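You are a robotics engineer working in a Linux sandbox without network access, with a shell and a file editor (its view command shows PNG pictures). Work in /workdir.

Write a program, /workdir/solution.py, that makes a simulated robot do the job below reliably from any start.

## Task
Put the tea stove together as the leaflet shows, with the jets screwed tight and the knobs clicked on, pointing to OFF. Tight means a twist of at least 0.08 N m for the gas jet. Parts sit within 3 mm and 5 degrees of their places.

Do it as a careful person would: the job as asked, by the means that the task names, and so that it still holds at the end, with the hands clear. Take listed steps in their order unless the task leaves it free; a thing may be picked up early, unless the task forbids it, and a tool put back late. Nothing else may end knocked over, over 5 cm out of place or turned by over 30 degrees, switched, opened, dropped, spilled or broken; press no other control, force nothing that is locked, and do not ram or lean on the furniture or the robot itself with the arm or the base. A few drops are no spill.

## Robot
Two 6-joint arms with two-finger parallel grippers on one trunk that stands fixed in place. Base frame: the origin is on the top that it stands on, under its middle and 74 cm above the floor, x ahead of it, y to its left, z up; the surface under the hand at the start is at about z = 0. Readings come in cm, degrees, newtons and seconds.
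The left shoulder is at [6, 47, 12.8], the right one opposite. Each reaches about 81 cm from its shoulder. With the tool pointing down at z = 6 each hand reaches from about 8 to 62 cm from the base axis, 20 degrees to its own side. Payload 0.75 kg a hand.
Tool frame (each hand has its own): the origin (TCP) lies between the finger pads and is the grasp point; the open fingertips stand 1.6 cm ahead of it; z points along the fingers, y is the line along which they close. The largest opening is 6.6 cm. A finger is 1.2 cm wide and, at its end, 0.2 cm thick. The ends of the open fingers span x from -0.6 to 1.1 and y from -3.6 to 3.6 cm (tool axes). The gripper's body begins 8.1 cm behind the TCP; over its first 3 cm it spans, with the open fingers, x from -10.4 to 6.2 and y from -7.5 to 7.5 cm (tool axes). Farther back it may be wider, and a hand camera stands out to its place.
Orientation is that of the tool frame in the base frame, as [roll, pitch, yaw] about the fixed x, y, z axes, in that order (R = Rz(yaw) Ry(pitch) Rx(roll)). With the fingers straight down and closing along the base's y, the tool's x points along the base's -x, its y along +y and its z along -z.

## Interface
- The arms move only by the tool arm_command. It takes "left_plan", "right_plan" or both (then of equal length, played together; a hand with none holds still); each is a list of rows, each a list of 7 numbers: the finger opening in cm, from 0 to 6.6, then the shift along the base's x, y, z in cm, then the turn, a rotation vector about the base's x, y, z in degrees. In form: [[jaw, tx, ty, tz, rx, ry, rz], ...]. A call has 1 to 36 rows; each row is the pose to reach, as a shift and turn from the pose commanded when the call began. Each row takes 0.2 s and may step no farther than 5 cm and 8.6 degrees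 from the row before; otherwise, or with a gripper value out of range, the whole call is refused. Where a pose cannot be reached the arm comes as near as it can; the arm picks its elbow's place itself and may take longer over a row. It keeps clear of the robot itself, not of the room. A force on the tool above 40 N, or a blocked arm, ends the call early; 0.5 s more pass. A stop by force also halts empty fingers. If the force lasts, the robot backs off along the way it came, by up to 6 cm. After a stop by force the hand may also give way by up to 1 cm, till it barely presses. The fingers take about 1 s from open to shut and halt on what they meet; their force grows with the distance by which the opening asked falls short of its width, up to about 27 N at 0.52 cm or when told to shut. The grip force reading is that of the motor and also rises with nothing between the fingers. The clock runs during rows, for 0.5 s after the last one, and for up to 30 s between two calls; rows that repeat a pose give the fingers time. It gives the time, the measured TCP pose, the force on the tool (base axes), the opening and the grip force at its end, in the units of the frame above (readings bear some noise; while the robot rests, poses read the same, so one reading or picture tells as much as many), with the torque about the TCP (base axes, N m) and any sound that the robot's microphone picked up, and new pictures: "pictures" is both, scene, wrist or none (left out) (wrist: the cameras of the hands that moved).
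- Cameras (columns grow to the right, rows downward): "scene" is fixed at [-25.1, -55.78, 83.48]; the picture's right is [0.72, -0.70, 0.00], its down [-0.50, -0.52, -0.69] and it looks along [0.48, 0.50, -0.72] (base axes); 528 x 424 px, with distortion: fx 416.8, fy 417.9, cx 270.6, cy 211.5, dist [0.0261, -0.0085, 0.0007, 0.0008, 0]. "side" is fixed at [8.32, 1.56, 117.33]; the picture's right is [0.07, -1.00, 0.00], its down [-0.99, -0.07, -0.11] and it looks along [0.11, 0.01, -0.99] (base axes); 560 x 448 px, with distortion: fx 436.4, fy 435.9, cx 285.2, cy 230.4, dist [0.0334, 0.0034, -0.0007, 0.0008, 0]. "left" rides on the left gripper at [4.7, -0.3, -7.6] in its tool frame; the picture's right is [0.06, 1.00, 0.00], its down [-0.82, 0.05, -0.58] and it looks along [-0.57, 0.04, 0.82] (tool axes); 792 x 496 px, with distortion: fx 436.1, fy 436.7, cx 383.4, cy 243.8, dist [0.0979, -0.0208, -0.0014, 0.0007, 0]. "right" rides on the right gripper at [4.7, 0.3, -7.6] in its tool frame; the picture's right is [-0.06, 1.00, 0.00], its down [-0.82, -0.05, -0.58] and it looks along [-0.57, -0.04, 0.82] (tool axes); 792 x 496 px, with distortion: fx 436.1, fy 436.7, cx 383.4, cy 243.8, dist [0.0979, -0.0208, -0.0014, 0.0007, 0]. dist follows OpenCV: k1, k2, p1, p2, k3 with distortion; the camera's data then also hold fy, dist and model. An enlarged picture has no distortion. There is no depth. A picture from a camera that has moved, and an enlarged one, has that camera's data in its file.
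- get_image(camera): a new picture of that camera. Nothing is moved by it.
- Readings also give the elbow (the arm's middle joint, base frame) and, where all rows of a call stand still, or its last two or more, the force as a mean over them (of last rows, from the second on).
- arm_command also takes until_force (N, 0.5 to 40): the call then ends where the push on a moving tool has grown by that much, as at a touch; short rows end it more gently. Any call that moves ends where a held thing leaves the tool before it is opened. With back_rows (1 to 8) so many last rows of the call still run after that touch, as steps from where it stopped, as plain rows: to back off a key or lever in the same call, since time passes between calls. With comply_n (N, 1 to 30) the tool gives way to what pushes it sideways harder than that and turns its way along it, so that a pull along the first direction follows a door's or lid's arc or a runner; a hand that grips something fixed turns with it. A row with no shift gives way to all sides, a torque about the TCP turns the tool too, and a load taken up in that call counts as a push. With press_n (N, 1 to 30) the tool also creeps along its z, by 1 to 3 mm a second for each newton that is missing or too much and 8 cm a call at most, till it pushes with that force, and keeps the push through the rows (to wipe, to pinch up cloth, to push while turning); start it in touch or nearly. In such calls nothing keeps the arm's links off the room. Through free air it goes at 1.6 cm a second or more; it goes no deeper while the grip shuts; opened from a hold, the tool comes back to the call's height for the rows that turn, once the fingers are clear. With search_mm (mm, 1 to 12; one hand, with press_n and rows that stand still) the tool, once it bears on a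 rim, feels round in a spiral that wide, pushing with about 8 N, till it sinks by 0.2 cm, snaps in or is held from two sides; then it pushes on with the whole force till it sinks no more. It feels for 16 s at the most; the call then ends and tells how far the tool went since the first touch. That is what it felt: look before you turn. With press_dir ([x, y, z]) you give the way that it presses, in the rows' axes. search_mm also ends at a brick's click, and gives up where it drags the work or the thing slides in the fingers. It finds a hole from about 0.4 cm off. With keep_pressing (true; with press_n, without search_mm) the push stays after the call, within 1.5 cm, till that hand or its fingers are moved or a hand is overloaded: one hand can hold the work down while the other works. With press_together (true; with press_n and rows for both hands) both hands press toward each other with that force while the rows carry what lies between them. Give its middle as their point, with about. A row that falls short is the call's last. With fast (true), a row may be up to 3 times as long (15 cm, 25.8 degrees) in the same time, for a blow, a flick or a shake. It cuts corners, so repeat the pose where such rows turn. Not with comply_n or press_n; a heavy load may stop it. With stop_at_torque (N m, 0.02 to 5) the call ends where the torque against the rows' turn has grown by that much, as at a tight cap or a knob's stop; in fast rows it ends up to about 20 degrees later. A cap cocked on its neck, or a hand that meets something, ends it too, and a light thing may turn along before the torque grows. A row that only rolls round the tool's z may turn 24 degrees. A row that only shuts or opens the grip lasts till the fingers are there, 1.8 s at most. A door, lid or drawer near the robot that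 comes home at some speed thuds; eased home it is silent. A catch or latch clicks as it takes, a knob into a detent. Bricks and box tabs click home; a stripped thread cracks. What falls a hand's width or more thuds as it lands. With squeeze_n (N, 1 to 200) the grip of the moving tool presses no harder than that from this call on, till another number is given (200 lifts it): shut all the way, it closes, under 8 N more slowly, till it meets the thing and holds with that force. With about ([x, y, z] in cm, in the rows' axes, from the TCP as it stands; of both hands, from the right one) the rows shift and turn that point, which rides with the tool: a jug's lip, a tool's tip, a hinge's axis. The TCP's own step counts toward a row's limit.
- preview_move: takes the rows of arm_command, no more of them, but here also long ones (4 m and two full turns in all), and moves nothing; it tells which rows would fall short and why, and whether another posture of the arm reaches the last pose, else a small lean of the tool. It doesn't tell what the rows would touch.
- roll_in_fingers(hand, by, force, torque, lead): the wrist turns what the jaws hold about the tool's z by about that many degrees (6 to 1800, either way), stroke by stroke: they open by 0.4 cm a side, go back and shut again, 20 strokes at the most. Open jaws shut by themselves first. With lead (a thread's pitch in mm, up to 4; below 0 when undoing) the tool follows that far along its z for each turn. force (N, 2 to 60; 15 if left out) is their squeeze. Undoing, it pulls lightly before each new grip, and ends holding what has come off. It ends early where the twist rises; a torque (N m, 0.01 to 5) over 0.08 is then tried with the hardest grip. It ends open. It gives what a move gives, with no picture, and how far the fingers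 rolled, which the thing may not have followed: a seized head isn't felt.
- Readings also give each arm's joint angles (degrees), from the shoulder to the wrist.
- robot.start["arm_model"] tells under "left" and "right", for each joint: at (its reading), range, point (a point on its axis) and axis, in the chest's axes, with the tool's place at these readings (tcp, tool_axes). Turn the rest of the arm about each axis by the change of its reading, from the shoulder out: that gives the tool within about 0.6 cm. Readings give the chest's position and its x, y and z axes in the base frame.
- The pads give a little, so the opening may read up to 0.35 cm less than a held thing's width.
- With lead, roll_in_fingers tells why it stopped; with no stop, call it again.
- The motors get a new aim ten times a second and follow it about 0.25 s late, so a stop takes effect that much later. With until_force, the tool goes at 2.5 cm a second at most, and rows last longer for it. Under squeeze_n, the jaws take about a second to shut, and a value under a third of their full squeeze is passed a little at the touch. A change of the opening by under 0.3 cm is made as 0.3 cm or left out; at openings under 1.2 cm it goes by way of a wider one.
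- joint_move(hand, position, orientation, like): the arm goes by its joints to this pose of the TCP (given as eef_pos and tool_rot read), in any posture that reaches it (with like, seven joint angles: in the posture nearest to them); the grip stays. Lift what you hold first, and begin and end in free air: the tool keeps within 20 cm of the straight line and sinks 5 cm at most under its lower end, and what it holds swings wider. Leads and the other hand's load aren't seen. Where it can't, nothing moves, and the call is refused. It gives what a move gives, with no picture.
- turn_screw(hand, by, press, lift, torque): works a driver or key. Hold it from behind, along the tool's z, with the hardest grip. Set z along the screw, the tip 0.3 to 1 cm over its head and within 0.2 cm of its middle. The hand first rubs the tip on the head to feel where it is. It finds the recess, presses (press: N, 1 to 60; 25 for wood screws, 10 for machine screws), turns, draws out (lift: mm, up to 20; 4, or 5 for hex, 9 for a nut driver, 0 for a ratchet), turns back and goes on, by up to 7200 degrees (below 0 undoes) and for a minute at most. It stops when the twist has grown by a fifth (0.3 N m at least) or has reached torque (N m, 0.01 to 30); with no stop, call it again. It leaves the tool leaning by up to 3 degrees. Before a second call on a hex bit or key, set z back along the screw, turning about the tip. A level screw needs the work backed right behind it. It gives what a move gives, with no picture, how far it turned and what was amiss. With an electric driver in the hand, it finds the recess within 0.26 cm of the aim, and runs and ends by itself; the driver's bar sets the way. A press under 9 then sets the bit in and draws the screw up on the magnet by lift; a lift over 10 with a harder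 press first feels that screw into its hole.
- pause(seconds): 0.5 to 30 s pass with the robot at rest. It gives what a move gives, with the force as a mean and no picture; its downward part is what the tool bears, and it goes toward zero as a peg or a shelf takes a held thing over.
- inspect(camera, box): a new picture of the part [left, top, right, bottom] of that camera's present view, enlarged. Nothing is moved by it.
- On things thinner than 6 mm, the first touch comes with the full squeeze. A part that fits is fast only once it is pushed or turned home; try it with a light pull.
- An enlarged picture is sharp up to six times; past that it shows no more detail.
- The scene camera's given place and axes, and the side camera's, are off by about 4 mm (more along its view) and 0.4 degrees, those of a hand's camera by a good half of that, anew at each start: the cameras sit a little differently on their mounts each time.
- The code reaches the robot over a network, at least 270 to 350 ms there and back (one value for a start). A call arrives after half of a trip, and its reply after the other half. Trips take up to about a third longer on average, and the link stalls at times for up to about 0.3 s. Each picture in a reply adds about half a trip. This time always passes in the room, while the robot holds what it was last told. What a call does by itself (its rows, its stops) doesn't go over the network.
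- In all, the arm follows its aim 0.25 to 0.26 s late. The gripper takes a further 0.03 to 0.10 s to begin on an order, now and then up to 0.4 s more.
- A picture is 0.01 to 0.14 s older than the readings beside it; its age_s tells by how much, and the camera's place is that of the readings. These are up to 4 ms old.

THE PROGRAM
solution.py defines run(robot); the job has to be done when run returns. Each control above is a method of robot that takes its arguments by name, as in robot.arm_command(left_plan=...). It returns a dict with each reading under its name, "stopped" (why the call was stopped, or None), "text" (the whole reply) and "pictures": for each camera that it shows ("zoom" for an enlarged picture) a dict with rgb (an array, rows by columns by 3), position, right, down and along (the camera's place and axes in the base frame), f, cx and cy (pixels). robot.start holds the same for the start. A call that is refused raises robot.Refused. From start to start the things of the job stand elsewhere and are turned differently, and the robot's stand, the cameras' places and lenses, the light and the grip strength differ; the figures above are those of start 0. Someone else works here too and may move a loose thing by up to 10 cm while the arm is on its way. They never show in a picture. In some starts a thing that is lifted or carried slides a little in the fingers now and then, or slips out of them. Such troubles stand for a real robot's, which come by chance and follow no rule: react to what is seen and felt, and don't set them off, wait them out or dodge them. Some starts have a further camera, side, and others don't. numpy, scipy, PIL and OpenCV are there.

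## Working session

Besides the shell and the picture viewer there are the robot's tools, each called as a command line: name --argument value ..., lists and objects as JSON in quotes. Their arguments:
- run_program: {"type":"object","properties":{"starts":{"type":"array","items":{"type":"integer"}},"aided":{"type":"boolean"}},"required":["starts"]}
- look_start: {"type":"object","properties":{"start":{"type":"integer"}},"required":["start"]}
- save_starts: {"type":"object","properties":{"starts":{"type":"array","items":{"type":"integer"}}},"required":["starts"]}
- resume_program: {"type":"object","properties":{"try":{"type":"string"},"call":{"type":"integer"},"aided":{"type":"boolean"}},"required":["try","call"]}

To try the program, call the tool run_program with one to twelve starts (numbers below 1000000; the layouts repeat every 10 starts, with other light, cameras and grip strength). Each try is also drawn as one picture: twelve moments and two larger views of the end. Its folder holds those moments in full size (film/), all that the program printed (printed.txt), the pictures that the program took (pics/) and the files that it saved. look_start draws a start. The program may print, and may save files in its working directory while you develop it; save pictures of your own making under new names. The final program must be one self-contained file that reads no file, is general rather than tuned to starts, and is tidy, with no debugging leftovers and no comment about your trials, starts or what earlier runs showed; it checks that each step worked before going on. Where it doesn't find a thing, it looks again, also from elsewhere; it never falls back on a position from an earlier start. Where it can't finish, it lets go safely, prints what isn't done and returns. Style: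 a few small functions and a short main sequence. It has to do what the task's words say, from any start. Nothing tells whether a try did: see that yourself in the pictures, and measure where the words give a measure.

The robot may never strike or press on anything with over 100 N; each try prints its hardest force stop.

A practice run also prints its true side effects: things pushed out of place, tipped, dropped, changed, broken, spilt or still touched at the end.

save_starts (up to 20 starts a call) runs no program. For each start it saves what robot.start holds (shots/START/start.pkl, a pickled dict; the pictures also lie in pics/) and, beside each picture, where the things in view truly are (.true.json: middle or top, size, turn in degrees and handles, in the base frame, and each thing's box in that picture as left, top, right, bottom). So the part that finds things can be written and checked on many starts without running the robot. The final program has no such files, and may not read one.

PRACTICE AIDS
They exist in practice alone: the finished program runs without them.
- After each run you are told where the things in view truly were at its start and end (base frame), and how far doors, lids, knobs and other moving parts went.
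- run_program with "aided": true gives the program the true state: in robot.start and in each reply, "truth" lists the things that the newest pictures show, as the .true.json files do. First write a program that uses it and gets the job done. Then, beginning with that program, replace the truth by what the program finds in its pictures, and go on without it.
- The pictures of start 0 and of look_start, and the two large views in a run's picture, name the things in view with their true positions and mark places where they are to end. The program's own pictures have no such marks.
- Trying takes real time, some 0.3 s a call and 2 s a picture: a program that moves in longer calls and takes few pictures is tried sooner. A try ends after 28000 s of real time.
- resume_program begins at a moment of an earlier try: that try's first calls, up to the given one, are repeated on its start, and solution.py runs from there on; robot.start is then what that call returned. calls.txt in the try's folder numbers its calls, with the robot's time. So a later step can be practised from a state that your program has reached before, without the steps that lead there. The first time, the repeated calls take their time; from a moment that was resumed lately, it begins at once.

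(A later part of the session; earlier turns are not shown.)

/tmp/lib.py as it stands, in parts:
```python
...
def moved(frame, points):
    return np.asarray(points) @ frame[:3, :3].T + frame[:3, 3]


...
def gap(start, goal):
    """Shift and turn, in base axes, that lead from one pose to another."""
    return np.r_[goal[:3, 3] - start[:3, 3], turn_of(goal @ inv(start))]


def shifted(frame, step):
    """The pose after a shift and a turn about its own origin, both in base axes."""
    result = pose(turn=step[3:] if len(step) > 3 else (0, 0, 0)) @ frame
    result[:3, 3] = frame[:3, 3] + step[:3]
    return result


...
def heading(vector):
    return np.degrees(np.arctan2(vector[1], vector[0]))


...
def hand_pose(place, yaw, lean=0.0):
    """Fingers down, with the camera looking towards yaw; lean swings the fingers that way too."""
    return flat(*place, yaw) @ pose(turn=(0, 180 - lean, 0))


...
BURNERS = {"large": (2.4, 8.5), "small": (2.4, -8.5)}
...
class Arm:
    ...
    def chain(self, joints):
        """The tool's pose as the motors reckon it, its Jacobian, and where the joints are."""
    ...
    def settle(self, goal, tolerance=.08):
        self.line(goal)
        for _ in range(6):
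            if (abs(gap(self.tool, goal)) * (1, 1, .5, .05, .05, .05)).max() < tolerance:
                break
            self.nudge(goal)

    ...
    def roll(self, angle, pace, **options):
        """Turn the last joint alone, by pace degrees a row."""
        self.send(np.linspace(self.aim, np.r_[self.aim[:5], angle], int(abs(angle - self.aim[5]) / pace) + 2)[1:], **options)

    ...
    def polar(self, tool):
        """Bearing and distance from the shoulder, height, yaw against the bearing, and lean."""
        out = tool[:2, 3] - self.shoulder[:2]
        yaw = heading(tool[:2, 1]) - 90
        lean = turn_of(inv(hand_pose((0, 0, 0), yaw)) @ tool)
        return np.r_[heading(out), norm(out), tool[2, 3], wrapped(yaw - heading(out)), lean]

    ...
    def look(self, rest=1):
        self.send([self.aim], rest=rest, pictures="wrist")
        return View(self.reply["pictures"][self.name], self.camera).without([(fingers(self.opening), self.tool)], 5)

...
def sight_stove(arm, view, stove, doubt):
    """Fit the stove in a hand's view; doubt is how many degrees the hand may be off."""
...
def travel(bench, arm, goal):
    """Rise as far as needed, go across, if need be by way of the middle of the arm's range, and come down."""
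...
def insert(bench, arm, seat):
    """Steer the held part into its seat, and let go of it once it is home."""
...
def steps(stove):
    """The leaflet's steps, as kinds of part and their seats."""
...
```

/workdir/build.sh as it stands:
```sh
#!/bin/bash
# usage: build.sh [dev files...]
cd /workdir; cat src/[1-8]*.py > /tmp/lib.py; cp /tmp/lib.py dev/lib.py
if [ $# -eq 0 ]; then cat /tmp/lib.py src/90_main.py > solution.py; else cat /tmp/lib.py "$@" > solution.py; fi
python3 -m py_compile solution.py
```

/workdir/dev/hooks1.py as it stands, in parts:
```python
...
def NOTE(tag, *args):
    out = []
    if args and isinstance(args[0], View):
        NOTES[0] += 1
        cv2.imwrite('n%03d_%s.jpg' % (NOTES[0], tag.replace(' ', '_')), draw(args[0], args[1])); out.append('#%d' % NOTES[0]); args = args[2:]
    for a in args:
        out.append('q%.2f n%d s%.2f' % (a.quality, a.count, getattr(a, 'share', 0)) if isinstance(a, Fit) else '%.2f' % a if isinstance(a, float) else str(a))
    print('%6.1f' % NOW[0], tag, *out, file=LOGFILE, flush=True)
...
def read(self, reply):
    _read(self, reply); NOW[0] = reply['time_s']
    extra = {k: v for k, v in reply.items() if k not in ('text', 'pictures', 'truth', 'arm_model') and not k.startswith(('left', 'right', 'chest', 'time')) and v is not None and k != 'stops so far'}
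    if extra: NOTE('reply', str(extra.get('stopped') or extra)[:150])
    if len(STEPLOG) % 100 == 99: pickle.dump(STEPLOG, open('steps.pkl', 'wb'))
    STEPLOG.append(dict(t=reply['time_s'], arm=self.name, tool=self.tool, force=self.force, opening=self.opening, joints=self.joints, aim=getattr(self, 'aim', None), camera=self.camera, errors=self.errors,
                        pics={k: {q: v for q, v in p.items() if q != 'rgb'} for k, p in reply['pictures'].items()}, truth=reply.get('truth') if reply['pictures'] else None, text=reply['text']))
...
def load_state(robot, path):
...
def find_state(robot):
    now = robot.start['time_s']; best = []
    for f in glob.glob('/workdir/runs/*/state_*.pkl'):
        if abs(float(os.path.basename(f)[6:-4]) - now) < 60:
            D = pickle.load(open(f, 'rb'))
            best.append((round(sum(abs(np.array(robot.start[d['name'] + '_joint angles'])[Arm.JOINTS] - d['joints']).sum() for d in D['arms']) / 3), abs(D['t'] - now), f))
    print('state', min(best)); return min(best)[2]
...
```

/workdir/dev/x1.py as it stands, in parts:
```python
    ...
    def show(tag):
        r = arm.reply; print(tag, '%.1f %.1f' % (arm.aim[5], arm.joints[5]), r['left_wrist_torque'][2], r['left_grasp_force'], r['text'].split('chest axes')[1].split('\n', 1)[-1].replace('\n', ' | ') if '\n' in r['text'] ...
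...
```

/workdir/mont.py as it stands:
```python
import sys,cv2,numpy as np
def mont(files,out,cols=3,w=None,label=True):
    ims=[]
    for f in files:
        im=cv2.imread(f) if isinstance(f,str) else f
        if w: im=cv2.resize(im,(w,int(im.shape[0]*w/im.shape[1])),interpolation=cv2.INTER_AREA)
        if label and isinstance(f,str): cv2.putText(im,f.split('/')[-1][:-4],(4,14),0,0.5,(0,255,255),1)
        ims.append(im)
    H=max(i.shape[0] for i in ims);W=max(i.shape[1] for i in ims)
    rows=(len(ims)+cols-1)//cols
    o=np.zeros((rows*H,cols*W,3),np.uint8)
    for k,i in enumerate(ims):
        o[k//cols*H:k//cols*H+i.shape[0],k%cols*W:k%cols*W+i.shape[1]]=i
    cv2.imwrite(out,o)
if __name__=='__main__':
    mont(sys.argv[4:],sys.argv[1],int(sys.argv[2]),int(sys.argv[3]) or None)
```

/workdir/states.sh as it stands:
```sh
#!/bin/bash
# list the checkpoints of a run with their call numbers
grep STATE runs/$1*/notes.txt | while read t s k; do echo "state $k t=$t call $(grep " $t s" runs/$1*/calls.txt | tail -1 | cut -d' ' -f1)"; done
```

```bash
cd /workdir; cat > dev/show.py <<'E'
# show.py run t0 t1 [arm]: the readings between two times
import pickle, sys, re, numpy as np
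np.set_printoptions(precision=2, suppress=True, linewidth=200)
L=pickle.load(open('/workdir/runs/%s/steps.pkl'%sys.argv[1],'rb')); t0,t1=map(float,sys.argv[2:4])
for k,s in enumerate(L):
    if t0<=s['t']<=t1:
        nx=next((n for n in L[k+1:] if n['arm']==s['arm']),s); T=s['tool']
        tq=re.search(s['arm']+r'_wrist_torque: (.*)',s['text']).group(1)
        print('%.1f %s p%s z%s F%s T%s w%.2f q6 %.1f lag%s'%(s['t'],s['arm'][0],T[:3,3],np.round(np.degrees(T[:2,2]),1),np.round(s['force']).astype(int),tq,s['opening'],s['joints'][5],nx['aim']-s['joints']), *[l for l in s['text'].split('\n') if l.startswith(('heard','row','the ','note'))])
E
python3 dev/show.py 025_start14 3479 3498 | cut -c1-170; python3 dev/show.py 025_start15 421 442| cut -c1-170; python3 dev/show.py 025_start16 1166 1171| cut -c1-250;  python3 dev/show.py 025_start16 1272 1284| cut -c1-250
```

```text
3479.7 r p[ 26.45 -14.53  11.36] z[0.  0.1] F[1 2 4] T[-0.24, 0.05, 0.04] w1.08 q6 58.6 lag[ 1.1  -0.51  2.4  -1.47 -2.33  1.62]
3481.0 r p[ 26.42 -14.5   10.25] z[0.  0.2] F[1 2 4] T[-0.25, 0.04, 0.05] w1.08 q6 58.6 lag[ 1.1  -0.22  2.32 -1.49 -2.35  1.87]
3482.1 r p[ 26.44 -14.45   9.89] z[0.  0.2] F[2 3 9] T[-0.32, 0.05, 0.0] w1.08 q6 58.6 lag[ 1.02 -0.21  2.38 -1.5  -2.42  1.82]
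3483.2 r p[ 26.44 -14.43   9.87] z[0.1 0.3] F[ 1  3 14] T[-0.41, 0.01, 0.0] w1.08 q6 58.9 lag[ 0.96  0.02  2.61 -1.47 -2.74  1.54]
3484.3 r p[ 26.44 -14.41   9.86] z[0.3 0.8] F[ 1  3 17] T[-0.47, -0.04, -0.02] w1.08 q6 58.8 lag[ 0.95  0.45  2.55 -1.57 -2.58  1.58]
3485.4 r p[ 26.44 -14.4    9.85] z[0.6 0.8] F[-3 -3 17] T[-0.24, 0.15, -0.06] w1.08 q6 59.1 lag[ 0.79  0.72  2.71 -1.68 -2.71  1.38]
3486.5 r p[ 26.4  -14.39   9.83] z[0.7 0.9] F[-1  1 22] T[-0.37, 0.13, -0.07] w1.08 q6 59.1 lag[ 0.65  1.02  2.8  -1.63 -2.78  1.23]
3487.6 r p[ 26.39 -14.4    9.75] z[0.5 1. ] F[-6 -6 22] T[-0.08, -0.27, -0.05] w1.08 q6 59.0 lag[ 0.62  1.28  2.8  -1.66 -2.74  1.18]
3488.7 r p[ 26.39 -14.4    9.73] z[0.5 1. ] F[-5 -5 24] T[-0.37, 0.0, -0.04] w1.08 q6 58.8 lag[ 0.59  1.57  2.83 -1.89 -2.76  1.49]
3489.8 r p[ 26.38 -14.39   9.71] z[0.7 0.9] F[-5 -6 31] T[-0.36, 0.14, -0.12] w1.08 q6 59.0 lag[ 0.42  1.87  2.85 -1.85 -2.75  1.41]
3490.9 r p[ 26.39 -14.37   9.71] z[0.8 0.9] F[-6 -5 33] T[-0.51, -0.12, -0.05] w1.08 q6 59.0 lag[ 0.21  2.16  2.89 -1.56 -2.72  1.25]
3491.9 r p[ 26.4  -14.36   9.71] z[0.7 1. ] F[-4 -2 35] T[-0.44, -0.18, -0.05] w1.08 q6 58.8 lag[ 0.07  2.45  2.94 -1.47 -2.49  1.12]
3493.1 r p[ 26.41 -14.37   9.71] z[0.5 1.1] F[-6 -4 36] T[-0.43, -0.22, -0.05] w1.08 q6 58.7 lag[ 0.06  2.74  2.99 -1.81 -2.35  1.13]
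3494.2 r p[ 26.41 -14.37   9.71] z[0.6 1.1] F[-9 -6 36] T[0.15, -0.2, -0.08] w1.08 q6 58.5 lag[ 0.02  3.06  3.   -2.05 -2.23  1.52]
3495.3 r p[ 26.41 -14.37   9.71] z[0.6 1. ] F[-11 -12  34] T[0.22, -0.24, -0.11] w1.08 q6 58.4 lag[-0.05  3.32  3.08 -2.17 -2.22  1.59]
3496.4 r p[ 26.39 -14.35   9.72] z[0.6 1. ] F[0 1 2] T[-0.24, -0.03, 0.02] w1.08 q6 58.3 lag[0. 0. 0. 0. 0. 0.]
421.7 r p[42.17 -1.56  8.89] z[3.6 4.9] F[ 9 12  0] T[-0.1, 0.17, 0.0] w1.49 q6 4.4 lag[ 0.49 -0.73 -0.32 -1.07 -0.41  0.4 ]
422.8 r p[42.08 -1.56  8.62] z[3.6 4.8] F[ 9 12  2] T[-0.23, 0.22, 0.03] w1.49 q6 4.6 lag[ 0.49 -0.69 -0.62 -1.11 -0.25  0.28]
424.0 r p[42.09 -1.54  8.27] z[3.7 5. ] F[-6 -7 -3] T[0.2, -0.17, 0.01] w1.49 q6 4.4 lag[ 0.49  0.35 -1.83 -1.11  0.67  0.46]
425.0 r p[42.07 -1.53  8.03] z[3.8 5.1] F[14 18  7] T[-0.23, 0.23, -0.03] w1.49 q6 4.5 lag[ 0.47  0.63 -1.67 -1.09  0.92  0.39]
426.0 r p[42.07 -1.52  8.03] z[3.9 5.2] F[ 7  8 -1] T[-0.06, 0.03, -0.05] w1.49 q6 4.4 lag[ 0.49 -0.59 -0.82 -1.11 -0.06  0.37]
429.7 r p[42.19 -1.39  9.02] z[4.6 3.7] F[6 8 4] T[-0.18, 0.24, -0.01] w1.49 q6 -154.7 lag[-0.04 -2.29  4.31  0.47 -4.18 -0.27]
430.7 r p[42.06 -1.48  8.77] z[4.5 3.1] F[ -9 -14  -3] T[0.31, -0.1, 0.0] w1.49 q6 -156.3 lag[-0.18 -2.34  3.96  0.75 -4.28 -0.35]
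432.3 r p[42.06 -1.47  8.77] z[4.6 3.2] F[-3 -2  0] T[-0.14, 0.09, -0.05] w2.77 q6 -156.4 lag[-0.2  -2.22  3.73  0.78 -4.07 -0.18]
436.1 r p[42.05 -1.51  9.  ] z[5.7 3.6] F[-13 -17  -3] T[0.24, -0.07, 0.02] w2.77 q6 155.1 lag[-0.4  -0.67  1.16  1.42 -2.02 -0.12]
437.2 r p[41.91 -1.36  7.91] z[3.9 5.3] F[10 13  3] T[-0.28, 0.11, -0.06] w2.77 q6 154.7 lag[-0.66 -1.26  1.59  1.59 -2.06 -0.79]
438.2 r p[41.94 -1.44  7.69] z[3.6 5.4] F[14 19  1] T[0.15, -0.2, 0.0] w2.77 q6 154.4 lag[-0.71 -1.76  1.21  1.32 -1.36 -0.73]
439.2 r p[42.13 -1.51  8.12] z[3.6 5.4] F[-4 -5 -5] T[0.22, -0.21, -0.02] w2.77 q6 154.1 lag[-0.67 -1.76  0.87  1.37 -1.7  -0.61]
441.0 r p[42.2  -1.56  8.22] z[3.7 5.5] F[ 5  7 -2] T[-0.15, 0.05, -0.04] w0.00 q6 154.0 lag[-0.6  -1.6   0.76  1.41 -1.61 -0.55]
1166.3 l p[21.09 50.83  5.5 ] z[ 0.  -0.2] F[1 0 6] T[0.02, 0.31, -0.01] w6.60 q6 -31.5 lag[-1.6   3.19  1.05  1.07 -3.17 -3.11]
1167.6 l p[21.07 50.82  5.46] z[-0.1 -0.3] F[-1 -1  5] T[0.01, 0.3, 0.0] w6.60 q6 -31.6 lag[-1.57  3.06  1.04  1.03 -3.16 -3.06]
1169.0 l p[21.25 50.98  4.91] z[0. 0.] F[1 1 5] T[-0.11, 0.29, 0.01] w6.60 q6 -31.6 lag[-1.08  4.09  1.06  0.66 -4.11 -2.76]
1170.0 l p[21.22 50.94  4.81] z[-0.3  0. ] F[-1  0  4] T[-0.09, 0.31, 0.0] w6.60 q6 -31.4 lag[-0.86  4.64  1.15  0.75 -5.06 -2.49]
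1171.0 l p[21.38 50.93  4.56] z[-0.4 -0. ] F[-5 -1  2] T[-0.02, 0.32, 0.0] w6.60 q6 -31.4 lag[-0.63  4.58  0.69  0.65 -4.92 -2.22]
1272.9 l p[23.16 52.26 18.55] z[-29.3   0.5] F[0 1 4] T[0.03, 0.32, 0.04] w6.60 q6 -13.8 lag[  6.91 -30.26  39.53   4.67  -7.87   6.65]
1279.4 l p[23.22 50.67  3.65] z[-0.8 -2.2] F[-4 -2 37] T[0.5, 1.55, 0.29] w6.60 q6 30.3 lag[  2.51 -40.81  38.34   1.82   1.85  -0.9 ]
1280.7 l p[23.23 50.9   3.64] z[-0.1 -1.2] F[-1  2  3] T[0.36, -0.08, -0.13] w6.60 q6 30.5 lag[0. 0. 0. 0. 0. 0.]
1282.1 l p[23.28 50.86  3.67] z[-0.1 -1.3] F[-1  0  2] T[0.31, -0.07, -0.11] w6.60 q6 30.7 lag[-0.07  0.01  0.07 -0.11 -0.02 -0.2 ]
```

```bash
cd /workdir/runs; python3 ../mont.py /workdir/v/m.png 3 520 025_start14/n391_held.jpg 025_start14/n392_stove.jpg 025_start16/n115_stove.jpg 025_start16/n156_seen.jpg 025_start16/n155_seen.jpg 025_start16/n074_pick.jpg 025_start12/n120_check.jpg 025_start14/n109_check.jpg 025_start14/n478_check.jpg
```

```text
(no output)
```

View /workdir/v/m.png

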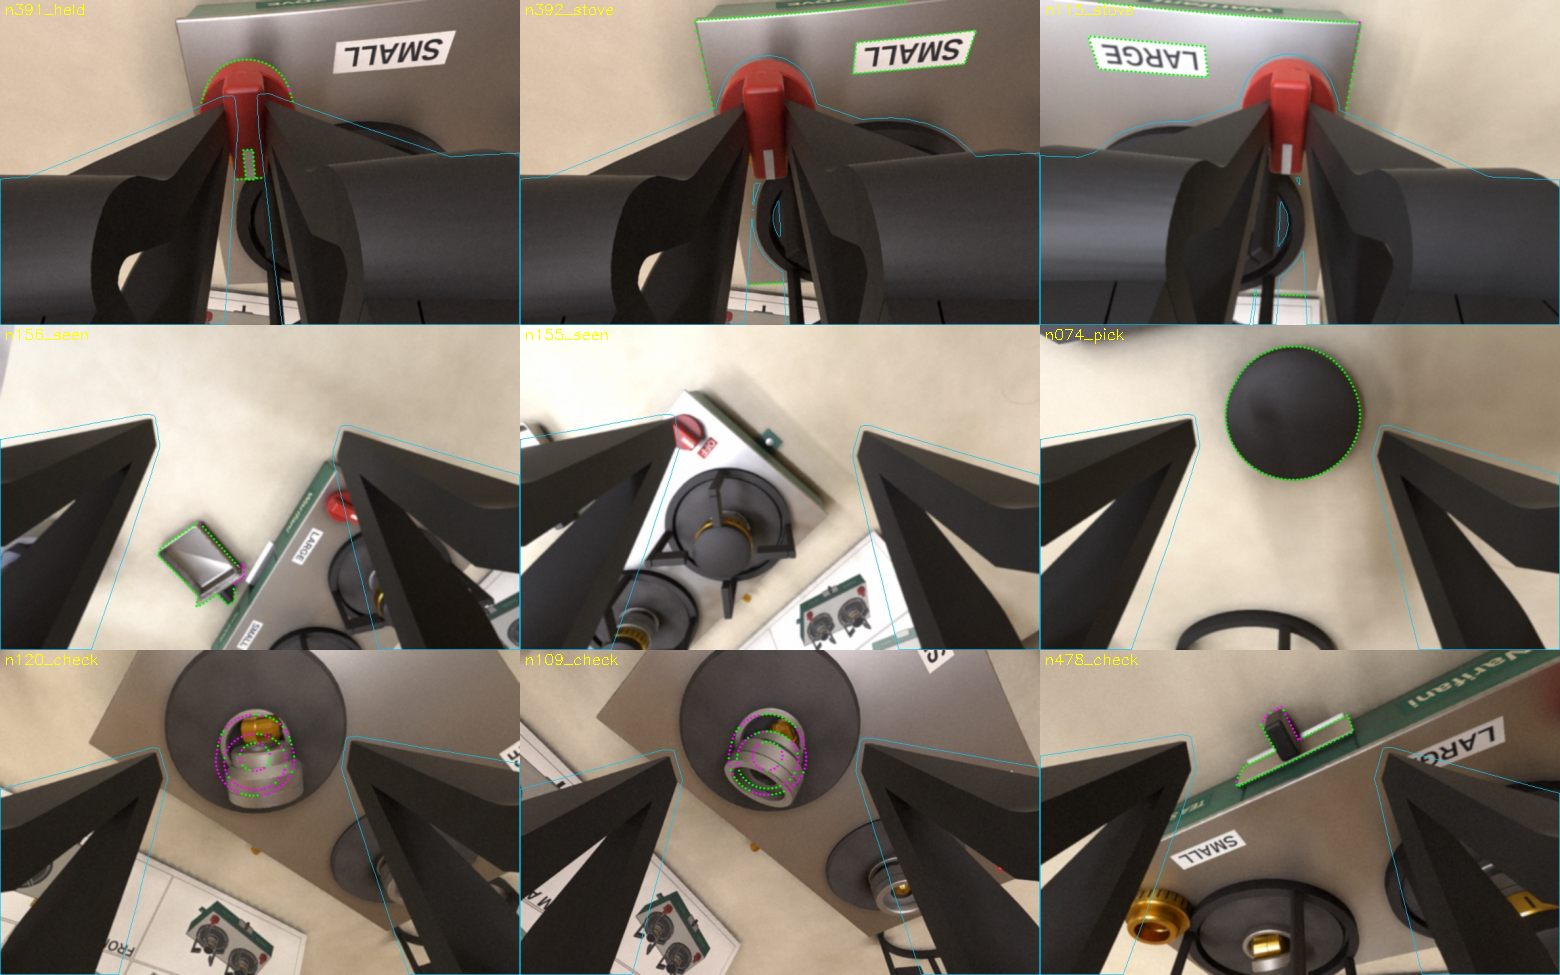

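```bash
cd /workdir; ./states.sh 025_start15 | head -1; cat > dev/x3.py <<'E'
def sync(arm):
    T = arm.chain(arm.aim)[0]; t = NOW[0]
    q = np.insert(arm.aim, 2, 0)
    r = arm.robot.joint_move(hand=arm.name, position=T[:3, 3].tolist(), orientation=Rotation.from_matrix(T[:3, :3]).as_euler('xyz', degrees=True).tolist(), like=q.tolist())
    arm.read(r); NOTE('SYNC', NOW[0] - t, 'lag', arm.aim - arm.joints, [l for l in r['text'].split('\n') if not l.startswith(('left', 'right', 'chest', 'time'))])
def sweep(bench, arm, goal):
    arm.settle(goal); start = arm.tool
    for q6 in (0, -50, -100, -150, 0, 50, 100, 150):
        arm.roll(q6, 12); view = arm.look(); fit = sight_stove(arm, view, bench.stove, .9)
        true = bench.stove @ inv(fit.pose) @ arm.tool
        NOTE('q6 %4d' % q6, 'read', arm.tool[:3, 3] - start[:3, 3], 'true-read', gap(arm.tool, true), fit, 'lag', arm.aim - arm.joints, arm.force.round())
    arm.roll(0, 12)
def run(robot):
    try:
        bench, first = load_state(robot, find_state(robot))
        for arm, spot, lean in ((bench.arms[1], 'large', 4), (bench.arms[1], 'small', 0)):
            p = moved(bench.stove, (*BURNERS[spot], 9.5)); goal = hand_pose(p, heading(p - arm.shoulder), lean)
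            NOTE('ARM', arm.name, arm.polar(goal), arm.errors)
            arm.jaw = 6.6; travel(bench, arm, goal); sweep(bench, arm, goal)
            if spot == 'large':
                sync(arm); sweep(bench, arm, goal)
    finally:
        pickle.dump(STEPLOG, open('steps.pkl', 'wb'))
E
./build.sh dev/hooks1.py dev/x3.py
```

```text
state 0 t=239.6 call 95
```

resume_program --try "025_start15" --call 95

```text
start 15: the program ran to its end; ended at 349 s after 64 calls; force stops 0; side effects: none; picture: runs/026_start15/film.png
truly, at the start (base frame, cm): pan support middle [52.3, 23.4, 3.3], turned 178.0 degrees; mixer cup middle [39.5, 17.8, 1.5], turned 23.0 degrees; large flame crown middle [8.6, -31.7, 1.0], turned -132.0 degrees; large burner cap middle [20.4, 13.1, 0.9], turned -160.0 degrees; pan support middle [46.5, -39.6, 3.3], turned 143.0 degrees; mixer cup middle [33.5, -54.9, 1.5], turned 110.0 degrees; small flame crown middle [31.0, 30.1, 1.0], turned 108.0 degrees; small burner cap middle [22.8, -35.6, 0.9], turned 102.0 degrees; spill pan middle [10.0, -14.3, 1.3], turned 23.0 degrees; gas jet middle [22.5, 3.3, 0.8], turned -49.0 degrees; gas knob middle [24.9, -12.3, 1.3], turned -85.0 degrees; gas jet middle [28.3, -40.7, 0.8], turned -2.0 degrees; gas knob middle [31.6, -30.1, 1.3], turned 118.0 degrees; leaflet middle [70.0, -18.3, 13.3], turned -95.0 degrees
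truly, at the end (base frame, cm): pan support middle [52.3, 23.4, 3.3], turned 178.0 degrees; mixer cup middle [39.5, 17.8, 1.5], turned 23.0 degrees; large flame crown middle [8.6, -31.7, 1.0], turned -132.0 degrees; large burner cap middle [20.4, 13.1, 0.9], turned -160.0 degrees; pan support middle [46.5, -39.6, 3.3], turned 143.0 degrees; mixer cup middle [33.5, -54.9, 1.5], turned 110.0 degrees; small flame crown middle [31.0, 30.1, 1.0], turned 108.0 degrees; small burner cap middle [22.8, -35.6, 0.9], turned 102.0 degrees; spill pan middle [10.0, -14.3, 1.3], turned 23.0 degrees; gas jet middle [22.5, 3.3, 0.8], turned -49.0 degrees; gas knob middle [24.9, -12.3, 1.3], turned -85.0 degrees; gas jet middle [28.3, -40.7, 0.8], turned -2.0 degrees; gas knob middle [31.6, -30.1, 1.3], turned 118.0 degrees; leaflet middle [70.0, -18.3, 13.3], turned -95.0 degrees
state (0, 0.0, '/workdir/runs/025_start15/state_239.6.pkl')
```

```bash
cd /workdir; cut -c1-250 runs/026*/notes.txt | head -60
```

```text
 239.6 ARM right [51.58 57.89  9.5   0.    0.   -4.    0.  ] [-0.51  0.1   0.1   2.54 -1.63  1.21 -0.26 -0.13 -0.01 -0.24  0.12  0.13 -0.19 -0.33  0.12  0.07 -0.12 -0.22]
 249.4 q6    0 read [0.04 0.09 0.08] true-read [ 0.02 -0.03  0.02 -0.07 -0.09  0.02] q1.00 n252 s0.07 lag [ 0.24  0.24 -1.29 -1.13  0.34  0.44] [-1. -2. -1.]
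 252.6 q6  -50 read [0.06 0.07 0.5 ] true-read [-0.05 -0.05  0.02 -0.05 -0.16  0.07] q1.00 n252 s0.07 lag [ 0.3  -1.47  2.84 -1.24 -2.84  0.33] [-15. -19.  -4.]
 255.9 q6 -100 read [0.25 0.01 0.5 ] true-read [-0.08 -0.08  0.01 -0.09 -0.22 -0.02] q0.99 n293 s0.15 lag [ 0.3  -3.87  7.51 -0.66 -5.88  0.11] [-13. -17.  -2.]
 259.1 q6 -150 read [ 0.24 -0.13  0.23] true-read [-0.08 -0.06  0.01 -0.02 -0.04 -0.15] q0.82 n343 s0.27 lag [ 0.   -3.96  7.17  0.43 -5.95 -0.08] [ -8. -11.  -3.]
 264.0 q6    0 read [ 0.08  0.02 -0.97] true-read [ 0.   -0.03  0.02 -0.11 -0.14  0.  ] q1.00 n249 s0.07 lag [ 0.28 -1.11 -0.66 -1.02 -0.04  0.49] [ 6.  9. -3.]
 267.2 q6   50 read [ 0.25 -0.11 -0.94] true-read [ 0.04 -0.06  0.04  0.1   0.08 -0.01] q1.00 n248 s0.11 lag [ 0.21  0.07 -2.89 -0.21  1.71  0.22] [18. 23.  2.]
 270.5 q6  100 read [ 0.18 -0.15 -0.46] true-read [-0.02 -0.08  0.02  0.14  0.05  0.05] q1.00 n283 s0.20 lag [-0.21  0.01 -1.86  0.94  0.59  0.02] [ 7.  8. -0.]
 273.7 q6  150 read [ 0.21 -0.11  0.5 ] true-read [-0.05 -0.08  0.01  0.25 -0.2   0.01] q0.90 n394 s0.34 lag [-0.33 -0.91  1.75  1.27 -2.18 -0.23] [ -8. -10.  -1.]
 278.4 SYNC 1.10 lag [ 0.13 -0.14 -1.42 -0.11  0.34 -0.03] []
 282.7 q6    0 read [-0.02  0.05  0.43] true-read [ 0.01 -0.03  0.03 -0.03 -0.1  -0.02] q1.00 n250 s0.07 lag [ 0.24 -2.28 -0.1  -0.04 -0.5   0.27] [ 5.  5. -3.]
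 286.0 q6  -50 read [-0.    0.15  0.43] true-read [-0.04 -0.02  0.01 -0.1  -0.19  0.04] q1.00 n246 s0.06 lag [ 0.16 -2.   -0.64  0.09  0.19 -0.07] [ 2.  1. -5.]
 289.3 q6 -100 read [-0.07  0.13  0.5 ] true-read [-0.05  0.    0.03 -0.16 -0.24  0.06] q0.99 n285 s0.14 lag [ 0.14 -1.76 -0.99  0.    0.29 -0.24] [17. 22.  2.]
 292.5 q6 -150 read [-0.    0.23  0.88] true-read [-0.05 -0.04  0.02 -0.01 -0.05 -0.1 ] q0.82 n331 s0.27 lag [ 0.1  -1.86 -0.09  0.1  -0.1  -0.23] [ 8. 10.  1.]
 297.4 q6    0 read [-0.12  0.18  0.73] true-read [ 0.01 -0.02  0.02 -0.12 -0.1  -0.  ] q1.00 n249 s0.07 lag [ 0.12 -1.56 -0.93 -0.14  0.21  0.31] [-2. -1. -4.]
 300.6 q6   50 read [-0.07  0.18  0.89] true-read [ 0.01 -0.08  0.04  0.05  0.09  0.03] q1.00 n244 s0.13 lag [ 0.1  -1.54 -0.66  0.    0.08  0.3 ] [-6. -8. -6.]
 304.0 q6  100 read [-0.    0.23  0.96] true-read [-0.01 -0.08  0.03  0.08  0.05 -0.  ] q0.96 n301 s0.23 lag [ 0.12 -1.53 -0.57  0.04  0.24  0.06] [ 4.  4. -0.]
 307.2 q6  150 read [-0.08  0.18  1.04] true-read [-0.04 -0.08 -0.    0.24 -0.19  0.02] q0.87 n388 s0.34 lag [ 0.07 -1.42 -0.61  0.07  0.02  0.22] [6. 8. 2.]
 310.9 ARM right [38.24 45.81  9.5   0.    0.    0.    0.  ] [-0.51  0.1   0.1   2.54 -1.63  1.21 -0.26 -0.13 -0.01 -0.24  0.12  0.13 -0.19 -0.33  0.12  0.07 -0.12 -0.22]
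 321.2 q6    0 read [0.04 0.04 0.15] true-read [ 0.04 -0.03  0.03 -0.07 -0.04  0.03] q1.00 n307 s0.21 lag [ 0.08 -0.92 -0.66 -0.07 -0.04  0.11] [-6. -5. -4.]
 324.5 q6  -50 read [0.09 0.07 0.2 ] true-read [ 0.   -0.01  0.02 -0.04 -0.2   0.05] q0.99 n389 s0.32 lag [ 0.05 -0.99 -0.44  0.02 -0.16 -0.14] [-4. -3. -3.]
 327.7 q6 -100 read [0.13 0.05 0.23] true-read [-0.02 -0.    0.03 -0.06 -0.15  0.02] q0.93 n379 s0.32 lag [ 0.03 -0.89 -0.55  0.2   0.04 -0.37] [ 1.  0. -1.]
 330.9 q6 -150 read [0.12 0.08 0.26] true-read [-0.03 -0.    0.03 -0.06 -0.2   0.07] q0.80 n364 s0.26 lag [ 0.05 -0.92 -0.43  0.06 -0.08 -0.09] [-4. -3. -1.]
 335.8 q6    0 read [0.13 0.09 0.3 ] true-read [ 0.03 -0.02  0.02 -0.06 -0.03  0.04] q1.00 n307 s0.21 lag [ 0.06 -0.89 -0.41  0.03 -0.1   0.37] [3. 3. 0.]
 339.1 q6   50 read [0.12 0.09 0.37] true-read [ 0.04 -0.05 -0.02  0.08  0.03 -0.09] q1.00 n222 s0.08 lag [ 0.01 -0.85 -0.34  0.12 -0.23  0.14] [-5. -6. -2.]
 342.3 q6  100 read [0.16 0.12 0.39] true-read [-0.01 -0.05 -0.02  0.12 -0.14  0.05] q0.95 n242 s0.07 lag [ 0.03 -0.83 -0.32  0.07 -0.11  0.  ] [-4. -4. -2.]
 345.5 q6  150 read [0.15 0.13 0.4 ] true-read [-0.02 -0.03 -0.01  0.08 -0.23  0.14] q0.91 n282 s0.09 lag [ 0.02 -0.85 -0.27  0.04 -0.17 -0.05] [-2. -2. -1.]
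```

```bash
cd /workdir; for r in 024_start1 025_start12 025_start14 025_start15 025_start16; do echo $r; awk '/plan gas knob/{p=1;a=$5} /plan spill/{p=0} p&&/adv/&&/:[23][0-9]|snap/{print a,$0} p&&/snap/{print "snap"} p&&/inserted/{print}' runs/$r/notes.txt | cut -c1-210 | head -9; done; python3 - <<'E'
import pickle
L=pickle.load(open('/workdir/runs/025_start16/steps.pkl','rb'))
for t in (1200,): print([l for l in [s for s in L if s['t']>t][0]['text'].split('\n') if not l.startswith(('right','chest'))])
E
```

```text
024_start1
snap
left 1412.7   adv 1.70:3 1.29:-1 1.18:0 0.93:4 0.78:4 0.70:5 0.56:4 0.35:3 0.30:7 0.29:10 0.28:12 0.26:17 0.26:18 0.26:20 0.25:21 0.15:24 0.15:26 0.15:28 0.15:32 0.18:2
1412.7 inserted 0.15 [ 0.08 -0.02 -0.18  0.3   0.26  0.13]
snap
right 1497.3   adv 1.63:4 1.44:1 1.34:5 1.25:3 1.06:4 0.93:3 0.75:4 0.59:5 0.37:4 0.34:5 0.32:8 0.29:11 0.27:14 0.26:16 0.26:17 0.16:18 0.16:20 0.15:21 0.15:22 0.14:24 0.14:28 0.13:29 0.07:30 0.05:30 0.03:33 0.
1497.3 inserted 0.03 [ 0.09  0.01 -0.06 -1.26  0.79 -0.08]
025_start12
snap
left 2061.3   adv [ 0.07 -0.06 -0.08  0.75  0.48 -0.03] 1.80:5 1.57:6 1.40:5 1.25:4 1.02:4 0.95:6 0.74:4 0.64:5 0.51:5 0.30:5 0.22:8 0.20:12 0.20:13 0.19:15 0.19:16 0.18:20 0.19:19 0.19:22 0.18:23 0.08:24 0.08:
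snap
right 2185.9   adv [ 0.08 -0.01 -0.05  0.02  0.46  0.11] 1.80:5 1.53:4 1.38:6 1.18:4 1.06:5 0.88:5 0.74:5 0.60:5 0.46:5 0.29:5 0.19:7 0.17:9 0.14:14 0.14:17 0.13:18 0.14:20 0.05:23 0.05:6
025_start14
left 3365.6   adv [-0.17  0.03 -0.83  1.35  0.91  0.33] 1.84:5 1.46:4 1.19:4 1.15:4 1.03:7 1.02:11 1.02:16 1.01:18 1.01:19 1.00:22 1.00:22 0.98:26 0.97:28 0.95:30 0.93:31 0.90:33 0.84:34 0.82:37 0.83:10
left 3395.2   adv [ 0.07  0.   -0.96  0.49  1.03  0.22] 1.68:4 1.41:3 1.03:2 1.00:4 0.98:9 0.98:11 0.98:17 0.97:18 0.97:21 0.96:24 0.95:26 0.95:28 0.94:31 0.94:34 0.94:38 0.96:9
left 3425.2   adv [ 0.04 -0.02 -0.11 -0.11  0.22  0.16] 1.83:5 1.55:5 1.36:5 1.26:4 1.08:5 0.97:9 0.97:14 0.96:14 0.96:19 0.32:5 0.23:13 0.22:14 0.22:17 0.20:20 0.11:17 0.11:12
025_start15
left 4027.7   adv [ 0.08 -0.03 -0.96  1.62  1.03 -0.11] 1.97:1 1.68:1 1.50:3 1.15:2 1.07:1 0.99:2 0.99:14 0.99:12 0.98:14 0.98:17 0.98:19 0.97:21 0.97:23 0.98:26 0.98:28 0.98:27 0.97:29 0.97:32 0.96:32 0.95:36 
left 4060.4   adv [ 0.12 -0.03 -0.1   0.9   1.28  0.02] 1.59:4 1.20:-2 0.76:2 0.31:3 0.22:10 0.22:6 0.22:10 0.21:10 0.18:15 0.18:15 0.18:16 0.17:18 0.17:19 0.17:21 0.15:22 0.16:22 0.10:25 0.10:-3
025_start16
left 1664.2   adv [-0.19  0.04 -0.86  1.07  0.73  0.08] 1.68:2 1.57:5 1.35:4 1.21:4 1.00:8 0.99:12 0.99:16 0.98:22 0.97:24 0.94:28 0.87:29 0.86:31 0.84:38 0.86:10
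left 1686.2   adv [ 0.03 -0.05 -0.23  0.1  -0.29  0.06] 1.82:5 1.59:4 1.38:4 1.26:5 1.02:4 0.97:5 0.96:10 0.94:17 0.94:22 0.93:27 0.92:30 0.92:36 0.23:-5
left 1713.5   adv [ 0.16 -0.02 -0.65  0.5   0.49  0.03] 1.75:5 1.46:5 1.36:5 1.16:5 1.08:8 1.07:15 1.07:17 1.06:19 0.98:25 0.94:26 0.94:33 0.93:37 0.65:-0
left 1817.7   adv [ 0.01 -0.02 -0.95  0.55  0.48 -0.07] 1.76:4 1.55:5 1.44:4 1.21:4 1.07:4 0.97:11 0.97:16 0.96:18 0.96:20 0.95:27 0.95:29 0.94:34 0.94:38 0.95:12
left 1845.7   adv [ 0.07 -0.01 -0.08 -0.06 -0.03  0.32] 1.79:2 1.52:3 1.43:6 1.26:6 0.98:4 0.88:4 0.76:5 0.55:6 0.41:4 0.30:5 0.19:8 0.18:10 0.17:16 0.15:20 0.08:20 0.08:11
right 1926.4   adv [ 0.02 -0.03  0.   -0.38  0.19  0.09] 1.77:5 1.47:4 1.19:3 0.95:4 0.90:3 0.81:4 0.70:5 0.61:5 0.42:5 0.30:5 0.13:7 0.11:10 0.11:10 0.10:13 0.10:16 0.09:17 0.09:20 -0.00:19 -0.00:2
['time_s: 1200.4', 'left_eef_pos: [20.96, 50.56, 4.05]', 'left_tool_rot: [178.7, 0.5, 160.7]', 'left_wrist_force: [-0.8, -0.3, 1.0]', 'left_wrist_torque: [-0.03, 0.08, -0.03]', 'left_width: 6.6', 'left_grasp_force: 0.1', 'left_joint angles: [-12.4, -28.3, 0.0, 155.2, -1.0, 52.0, -31.1]', 'left_elbow: [-2.8, 45.08, 42.0]', "left hand out of reach, approached as far as the arm can: row 1 (row 1: the arm would meet the robot's body; short by 0.3 cm and 0.0 degrees)", "left joints allow a turn about the tool's z of: [0.0, -50.0]"]
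```

```bash
cd /workdir; ls runs/025_start16/pics | sed -n '1,3p'; python3 - <<'E'
import cv2,sys
sys.path.insert(0,'/workdir')
from mont import mont
R='/workdir/runs/025_start16/'
def crop(f,x,y,w,h,s): return cv2.resize(cv2.imread(R+f)[y:y+h,x:x+w],None,fx=s,fy=s,interpolation=cv2.INTER_CUBIC)
import glob
f=sorted(glob.glob(R+'n0[23]*_stove.jpg'))
mont([crop('n114_held.jpg',260,60,260,240,2.5),crop('n140_check.jpg',290,40,200,185,3.25),crop('n156_seen.jpg',220,280,200,185,3.25),cv2.resize(cv2.imread(R+'n006_seen.jpg'),(650,407))],'/workdir/v/m.png',2)
E
```

```text
000_left.json
000_left.png
000_right.json
```

View /workdir/v/m.png

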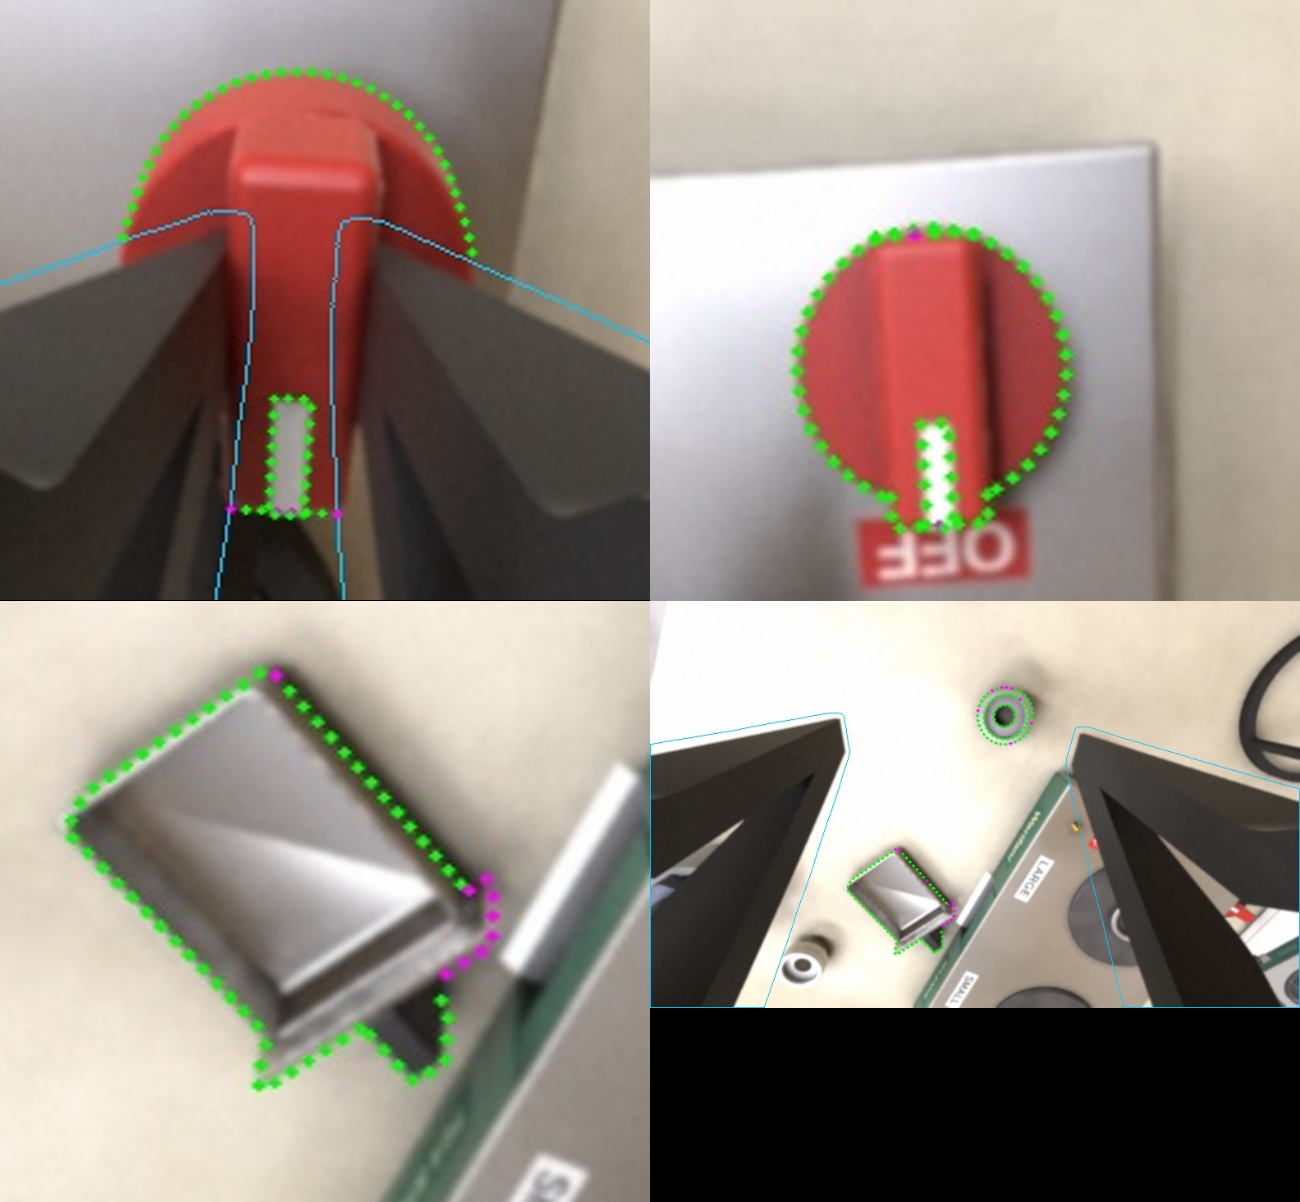

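```bash
cd /workdir/dev; cat > k1.py <<'E'
exec(open('lib.py').read()); import pickle,re
np.set_printoptions(precision=2,suppress=True,linewidth=200)
for run in ('025_start12','025_start14','025_start15','025_start16'):
    L=pickle.load(open(f'../runs/{run}/steps.pkl','rb')); p=False
    for line in open(f'../runs/{run}/notes.txt'):
        if 'plan' in line: p='gas knob' in line
        m=re.match(r'\s*([\d.]+)   adv \[(.*?)\] (.*)',line)
        if p and m and re.search(r':[23]\d',m[3]):
            t=float(m[1]); g=np.array(m[2].split(),float); n=len(m[3].split()); k=[i for i,s in enumerate(L) if abs(s['t']-t)<.06][-1]; S=L[k-n+1:k+1]
            goal=shifted(S[-1]['tool'],g); foot=np.array([.3,0,2.96]); o=[]
            for s in S:
                d=moved(s['tool'],foot)-moved(goal,foot)
                if .9<d[2]<1.3 and s['force'][2]<12 and len(o)<4: o.append('%s yaw%.1f F%.0f'%(d,gap(goal,s['tool'])[5],s['force'][2]))
            print(run[4:],S[0]['arm'][0],'BLOCK' if re.search(r'0\.9\d:1[4-9]|1\.0\d:1[4-9]',m[3]) else 'ok   ',' | '.join(o),'end',moved(S[-1]['tool'],foot)-moved(goal,foot))
E
python3 k1.py; sed -n '/STATE 12/,$p' ../runs/025_start16/notes.txt | cut -c1-120 | head -22
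```

```text
start12 l ok    [0.07 0.01 1.25] yaw-0.0 F4 | [0.01 0.11 1.03] yaw0.1 F4 | [-0.02  0.01  0.95] yaw-0.0 F6 end [-0.05  0.02  0.08]
start12 r ok    [-0.02 -0.01  1.19] yaw-0.1 F4 | [-0.02  0.    1.07] yaw-0.1 F5 end [-0.06  0.01  0.05]
start14 l BLOCK [-0.02 -0.    1.19] yaw0.1 F4 | [-0.   -0.07  1.15] yaw0.1 F4 | [-0.   -0.05  1.03] yaw0.1 F7 | [-0.   -0.04  1.02] yaw0.1 F11 end [ 0.22 -0.1   0.83]
start14 l BLOCK [-0.1   0.04  1.03] yaw-0.0 F2 | [-0.04 -0.03  1.  ] yaw-0.0 F4 | [-0.04 -0.01  0.98] yaw-0.1 F9 | [-0.04 -0.01  0.98] yaw-0.1 F11 end [-0.02 -0.03  0.96]
start14 l BLOCK [-0.03  0.01  1.25] yaw0.0 F4 | [0.01 0.08 1.08] yaw0.1 F5 | [0.02 0.04 0.97] yaw0.1 F9 end [-0.03  0.03  0.11]
start15 l BLOCK [-0.04  0.1   1.14] yaw0.1 F2 | [-0.01  0.03  1.06] yaw0.1 F1 | [-0.02 -0.06  0.98] yaw0.1 F2 | [-0.02 -0.06  0.99] yaw0.1 F12 end [-0.03 -0.05  0.95]
start15 l ok    [-0.06 -0.02  1.2 ] yaw0.2 F-2 end [-0.05 -0.02  0.09]
start16 l BLOCK [-0.07  0.05  1.21] yaw0.3 F4 | [ 0.03 -0.05  1.01] yaw0.3 F8 | [ 0.03 -0.05  1.  ] yaw0.3 F12 end [ 0.23 -0.09  0.86]
start16 l BLOCK [-0.04 -0.11  1.25] yaw0.1 F5 | [0.   0.   1.01] yaw0.2 F4 | [0.01 0.02 0.96] yaw0.2 F5 | [0.02 0.06 0.96] yaw0.1 F10 end [-0.05  0.04  0.23]
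start16 l BLOCK [ 0.07 -0.03  1.16] yaw0.3 F5 | [ 0.03 -0.04  1.08] yaw0.3 F8 end [-0.13 -0.01  0.65]
start16 l BLOCK [0.01 0.04 1.21] yaw0.2 F4 | [0.04 0.07 1.07] yaw0.1 F4 | [0.03 0.01 0.97] yaw0.1 F11 end [ 0.01 -0.01  0.95]
start16 l ok    [ 0.02 -0.02  1.26] yaw-0.3 F6 | [-0.05  0.1   0.98] yaw-0.3 F4 end [-0.07  0.01  0.08]
start16 r ok    [-0.01  0.05  1.2 ] yaw-0.1 F3 | [-0.02 -0.04  0.96] yaw-0.1 F4 | [0.02 0.02 0.91] yaw-0.1 F3 end [-0.01  0.05 -0.  ]
1936.9 STATE 12
1954.8 seen #149 1.6s 
1962.5 seen #150 1.9s 
1973.5 seen #151 1.0s 
1979.8 seen #152 0.9s 
1986.2 seen #153 1.1s 
1993.7 seen #154 1.7s 
2000.6 seen #155 1.3s 
2007.5 seen #156 1.8s spill pan 18.3,6.4,1.0 q0.83
2014.5 seen #157 1.7s spill pan 18.3,6.5,0.9 q0.83
2027.6 seen #158 1.5s 
2034.4 seen #159 0.9s 
2041.0 seen #160 0.9s 
2047.1 seen #161 1.6s 
2054.0 seen #162 0.9s 
2060.6 seen #163 1.7s 
2067.4 seen #164 1.2s 
2085.2 seen #165 1.5s 
2092.8 seen #166 1.8s spill pan 18.3,6.6,1.2 q0.77
2100.6 seen #167 1.6s 
2108.2 seen #168 1.4s 
2118.5 seen #169 0.9s 
```

```bash
cd /workdir/runs/025_start16; python3 ../../mont.py /workdir/v/m.png 2 640 n149_seen.jpg n150_seen.jpg; cat ../../dev/devtools.py; ls pics | tail -4; python3 - <<'E'
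import pickle
L=pickle.load(open('steps.pkl','rb'))
P=[s for s in L if s['pics']]; print(len(P)); import glob; print(len(glob.glob('pics/*.png')), P[-1]['pics'].keys(), list(P[-1]['pics'].values())[0].keys())
E
```

```text
import pickle, json, glob, sys, os
def loadpic(path):
    path = path[:-4] if path.endswith('.png') else path
    c = {k: (np.array(v) if isinstance(v, list) else v) for k, v in json.load(open(path + '.json')).items()}
    c['rgb'] = cv2.imread(path + '.png')[:, :, ::-1].copy()
    return c
def draw(view, items, sc=1, mask=True, crop=None):
    im = cv2.resize(np.clip(view.rgb[:, :, ::-1], 0, 255).astype(np.uint8), None, fx=sc, fy=sc, interpolation=cv2.INTER_CUBIC).copy()
    if mask:
        for c in cv2.findContours(view.hidden, cv2.RETR_LIST, cv2.CHAIN_APPROX_SIMPLE)[0]:
            cv2.polylines(im, [(c * sc).astype(np.int32)], True, (255, 200, 0), 1)
    for shape, frame in items:
        rim, px, n, con, _ = view.edge_points(shape, frame)
        if not len(rim): continue
        e, w = view.nearest_edges(px, n, con, 2)
        for p, ee, ww in zip(px, e, w):
            q = ((p + .5) * sc - .5) * 16
            cv2.circle(im, (int(q[0]), int(q[1])), 18, (0, 255, 0) if ww > .4 and norm(ee - p) < 1.5 else (255, 0, 255), -1, cv2.LINE_AA, 4)
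    return im
np.set_printoptions(precision=2, suppress=True, linewidth=200)
def rectify(view, frame, ax, ay, xs, ys, cell, grid=1):
    X, Y = np.meshgrid(np.arange(xs[0], xs[1], cell), np.arange(ys[0], ys[1], cell * np.sign(ys[1] - ys[0])))
    P = np.zeros(X.shape + (3,)); P[..., ax] = X; P[..., ay] = Y
    im = np.clip(view.sample(view.pixels(moved(frame, P)))[:, :, ::-1], 0, 255).astype(np.uint8).copy()
    o = im.copy()
    for x in np.arange(np.ceil(xs[0] / grid) * grid, xs[1], grid):
        u = int(round((x - xs[0]) / cell)); cv2.line(o, (u, 0), (u, 9999), (0, 255, 255), 1); cv2.putText(im, '%g' % x, (u, 12), 0, .4, (255, 255, 0)); cv2.putText(o, '%g' % x, (u, 12), 0, .4, (255, 255, 0))
    for y in np.arange(np.ceil(min(ys) / grid) * grid, max(ys), grid):
        u = int(round(abs(y - ys[0]) / cell)); cv2.line(o, (0, u), (9999, u), (0, 255, 255), 1); cv2.putText(im, '%g' % y, (0, u), 0, .4, (255, 255, 0)); cv2.putText(o, '%g' % y, (0, u), 0, .4, (255, 255, 0))
    return cv2.addWeighted(im, .7, o, .3, 0)
def scatter(x, y, c, title, size=(300, 230), ylim=None):
    im = np.full((size[1], size[0], 3), 255, np.uint8)
    if len(x) < 2: return im
    (x0, x1), (y0, y1) = np.percentile(x, (0.5, 99.5)), ylim or np.percentile(y, (0.5, 99.5))
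    U = lambda v: int(10 + (v - x0) / (x1 - x0 + 1e-9) * (size[0] - 20)); V = lambda v: int(size[1] - 16 - (v - y0) / (y1 - y0 + 1e-9) * (size[1] - 36))
    cv2.line(im, (U(0), 0), (U(0), 999), (200, 200, 200)); cv2.line(im, (0, V(0)), (999, V(0)), (200, 200, 200))
    col = cv2.applyColorMap(((c - c.min()) / (np.ptp(c) + 1e-9) * 255).astype(np.uint8)[:, None], cv2.COLORMAP_JET)[:, 0]
    for a, b, k in zip(x, y, col): cv2.circle(im, (U(a), V(b)), 2, tuple(map(int, k)), -1)
    cv2.putText(im, title, (3, 12), 0, .42, 0); cv2.putText(im, 'x %.2f..%.2f y %.2f..%.2f' % (x0, x1, y0, y1), (3, size[1] - 3), 0, .4, 0); cv2.rectangle(im, (0, 0), size, 0)
    return im
971_right.json
971_right.png
993_right.json
993_right.png
170
158 dict_keys(['right']) dict_keys(['position', 'right', 'down', 'along', 'f', 'cx', 'cy', 'fy', 'dist', 'model', 'age_s'])
```

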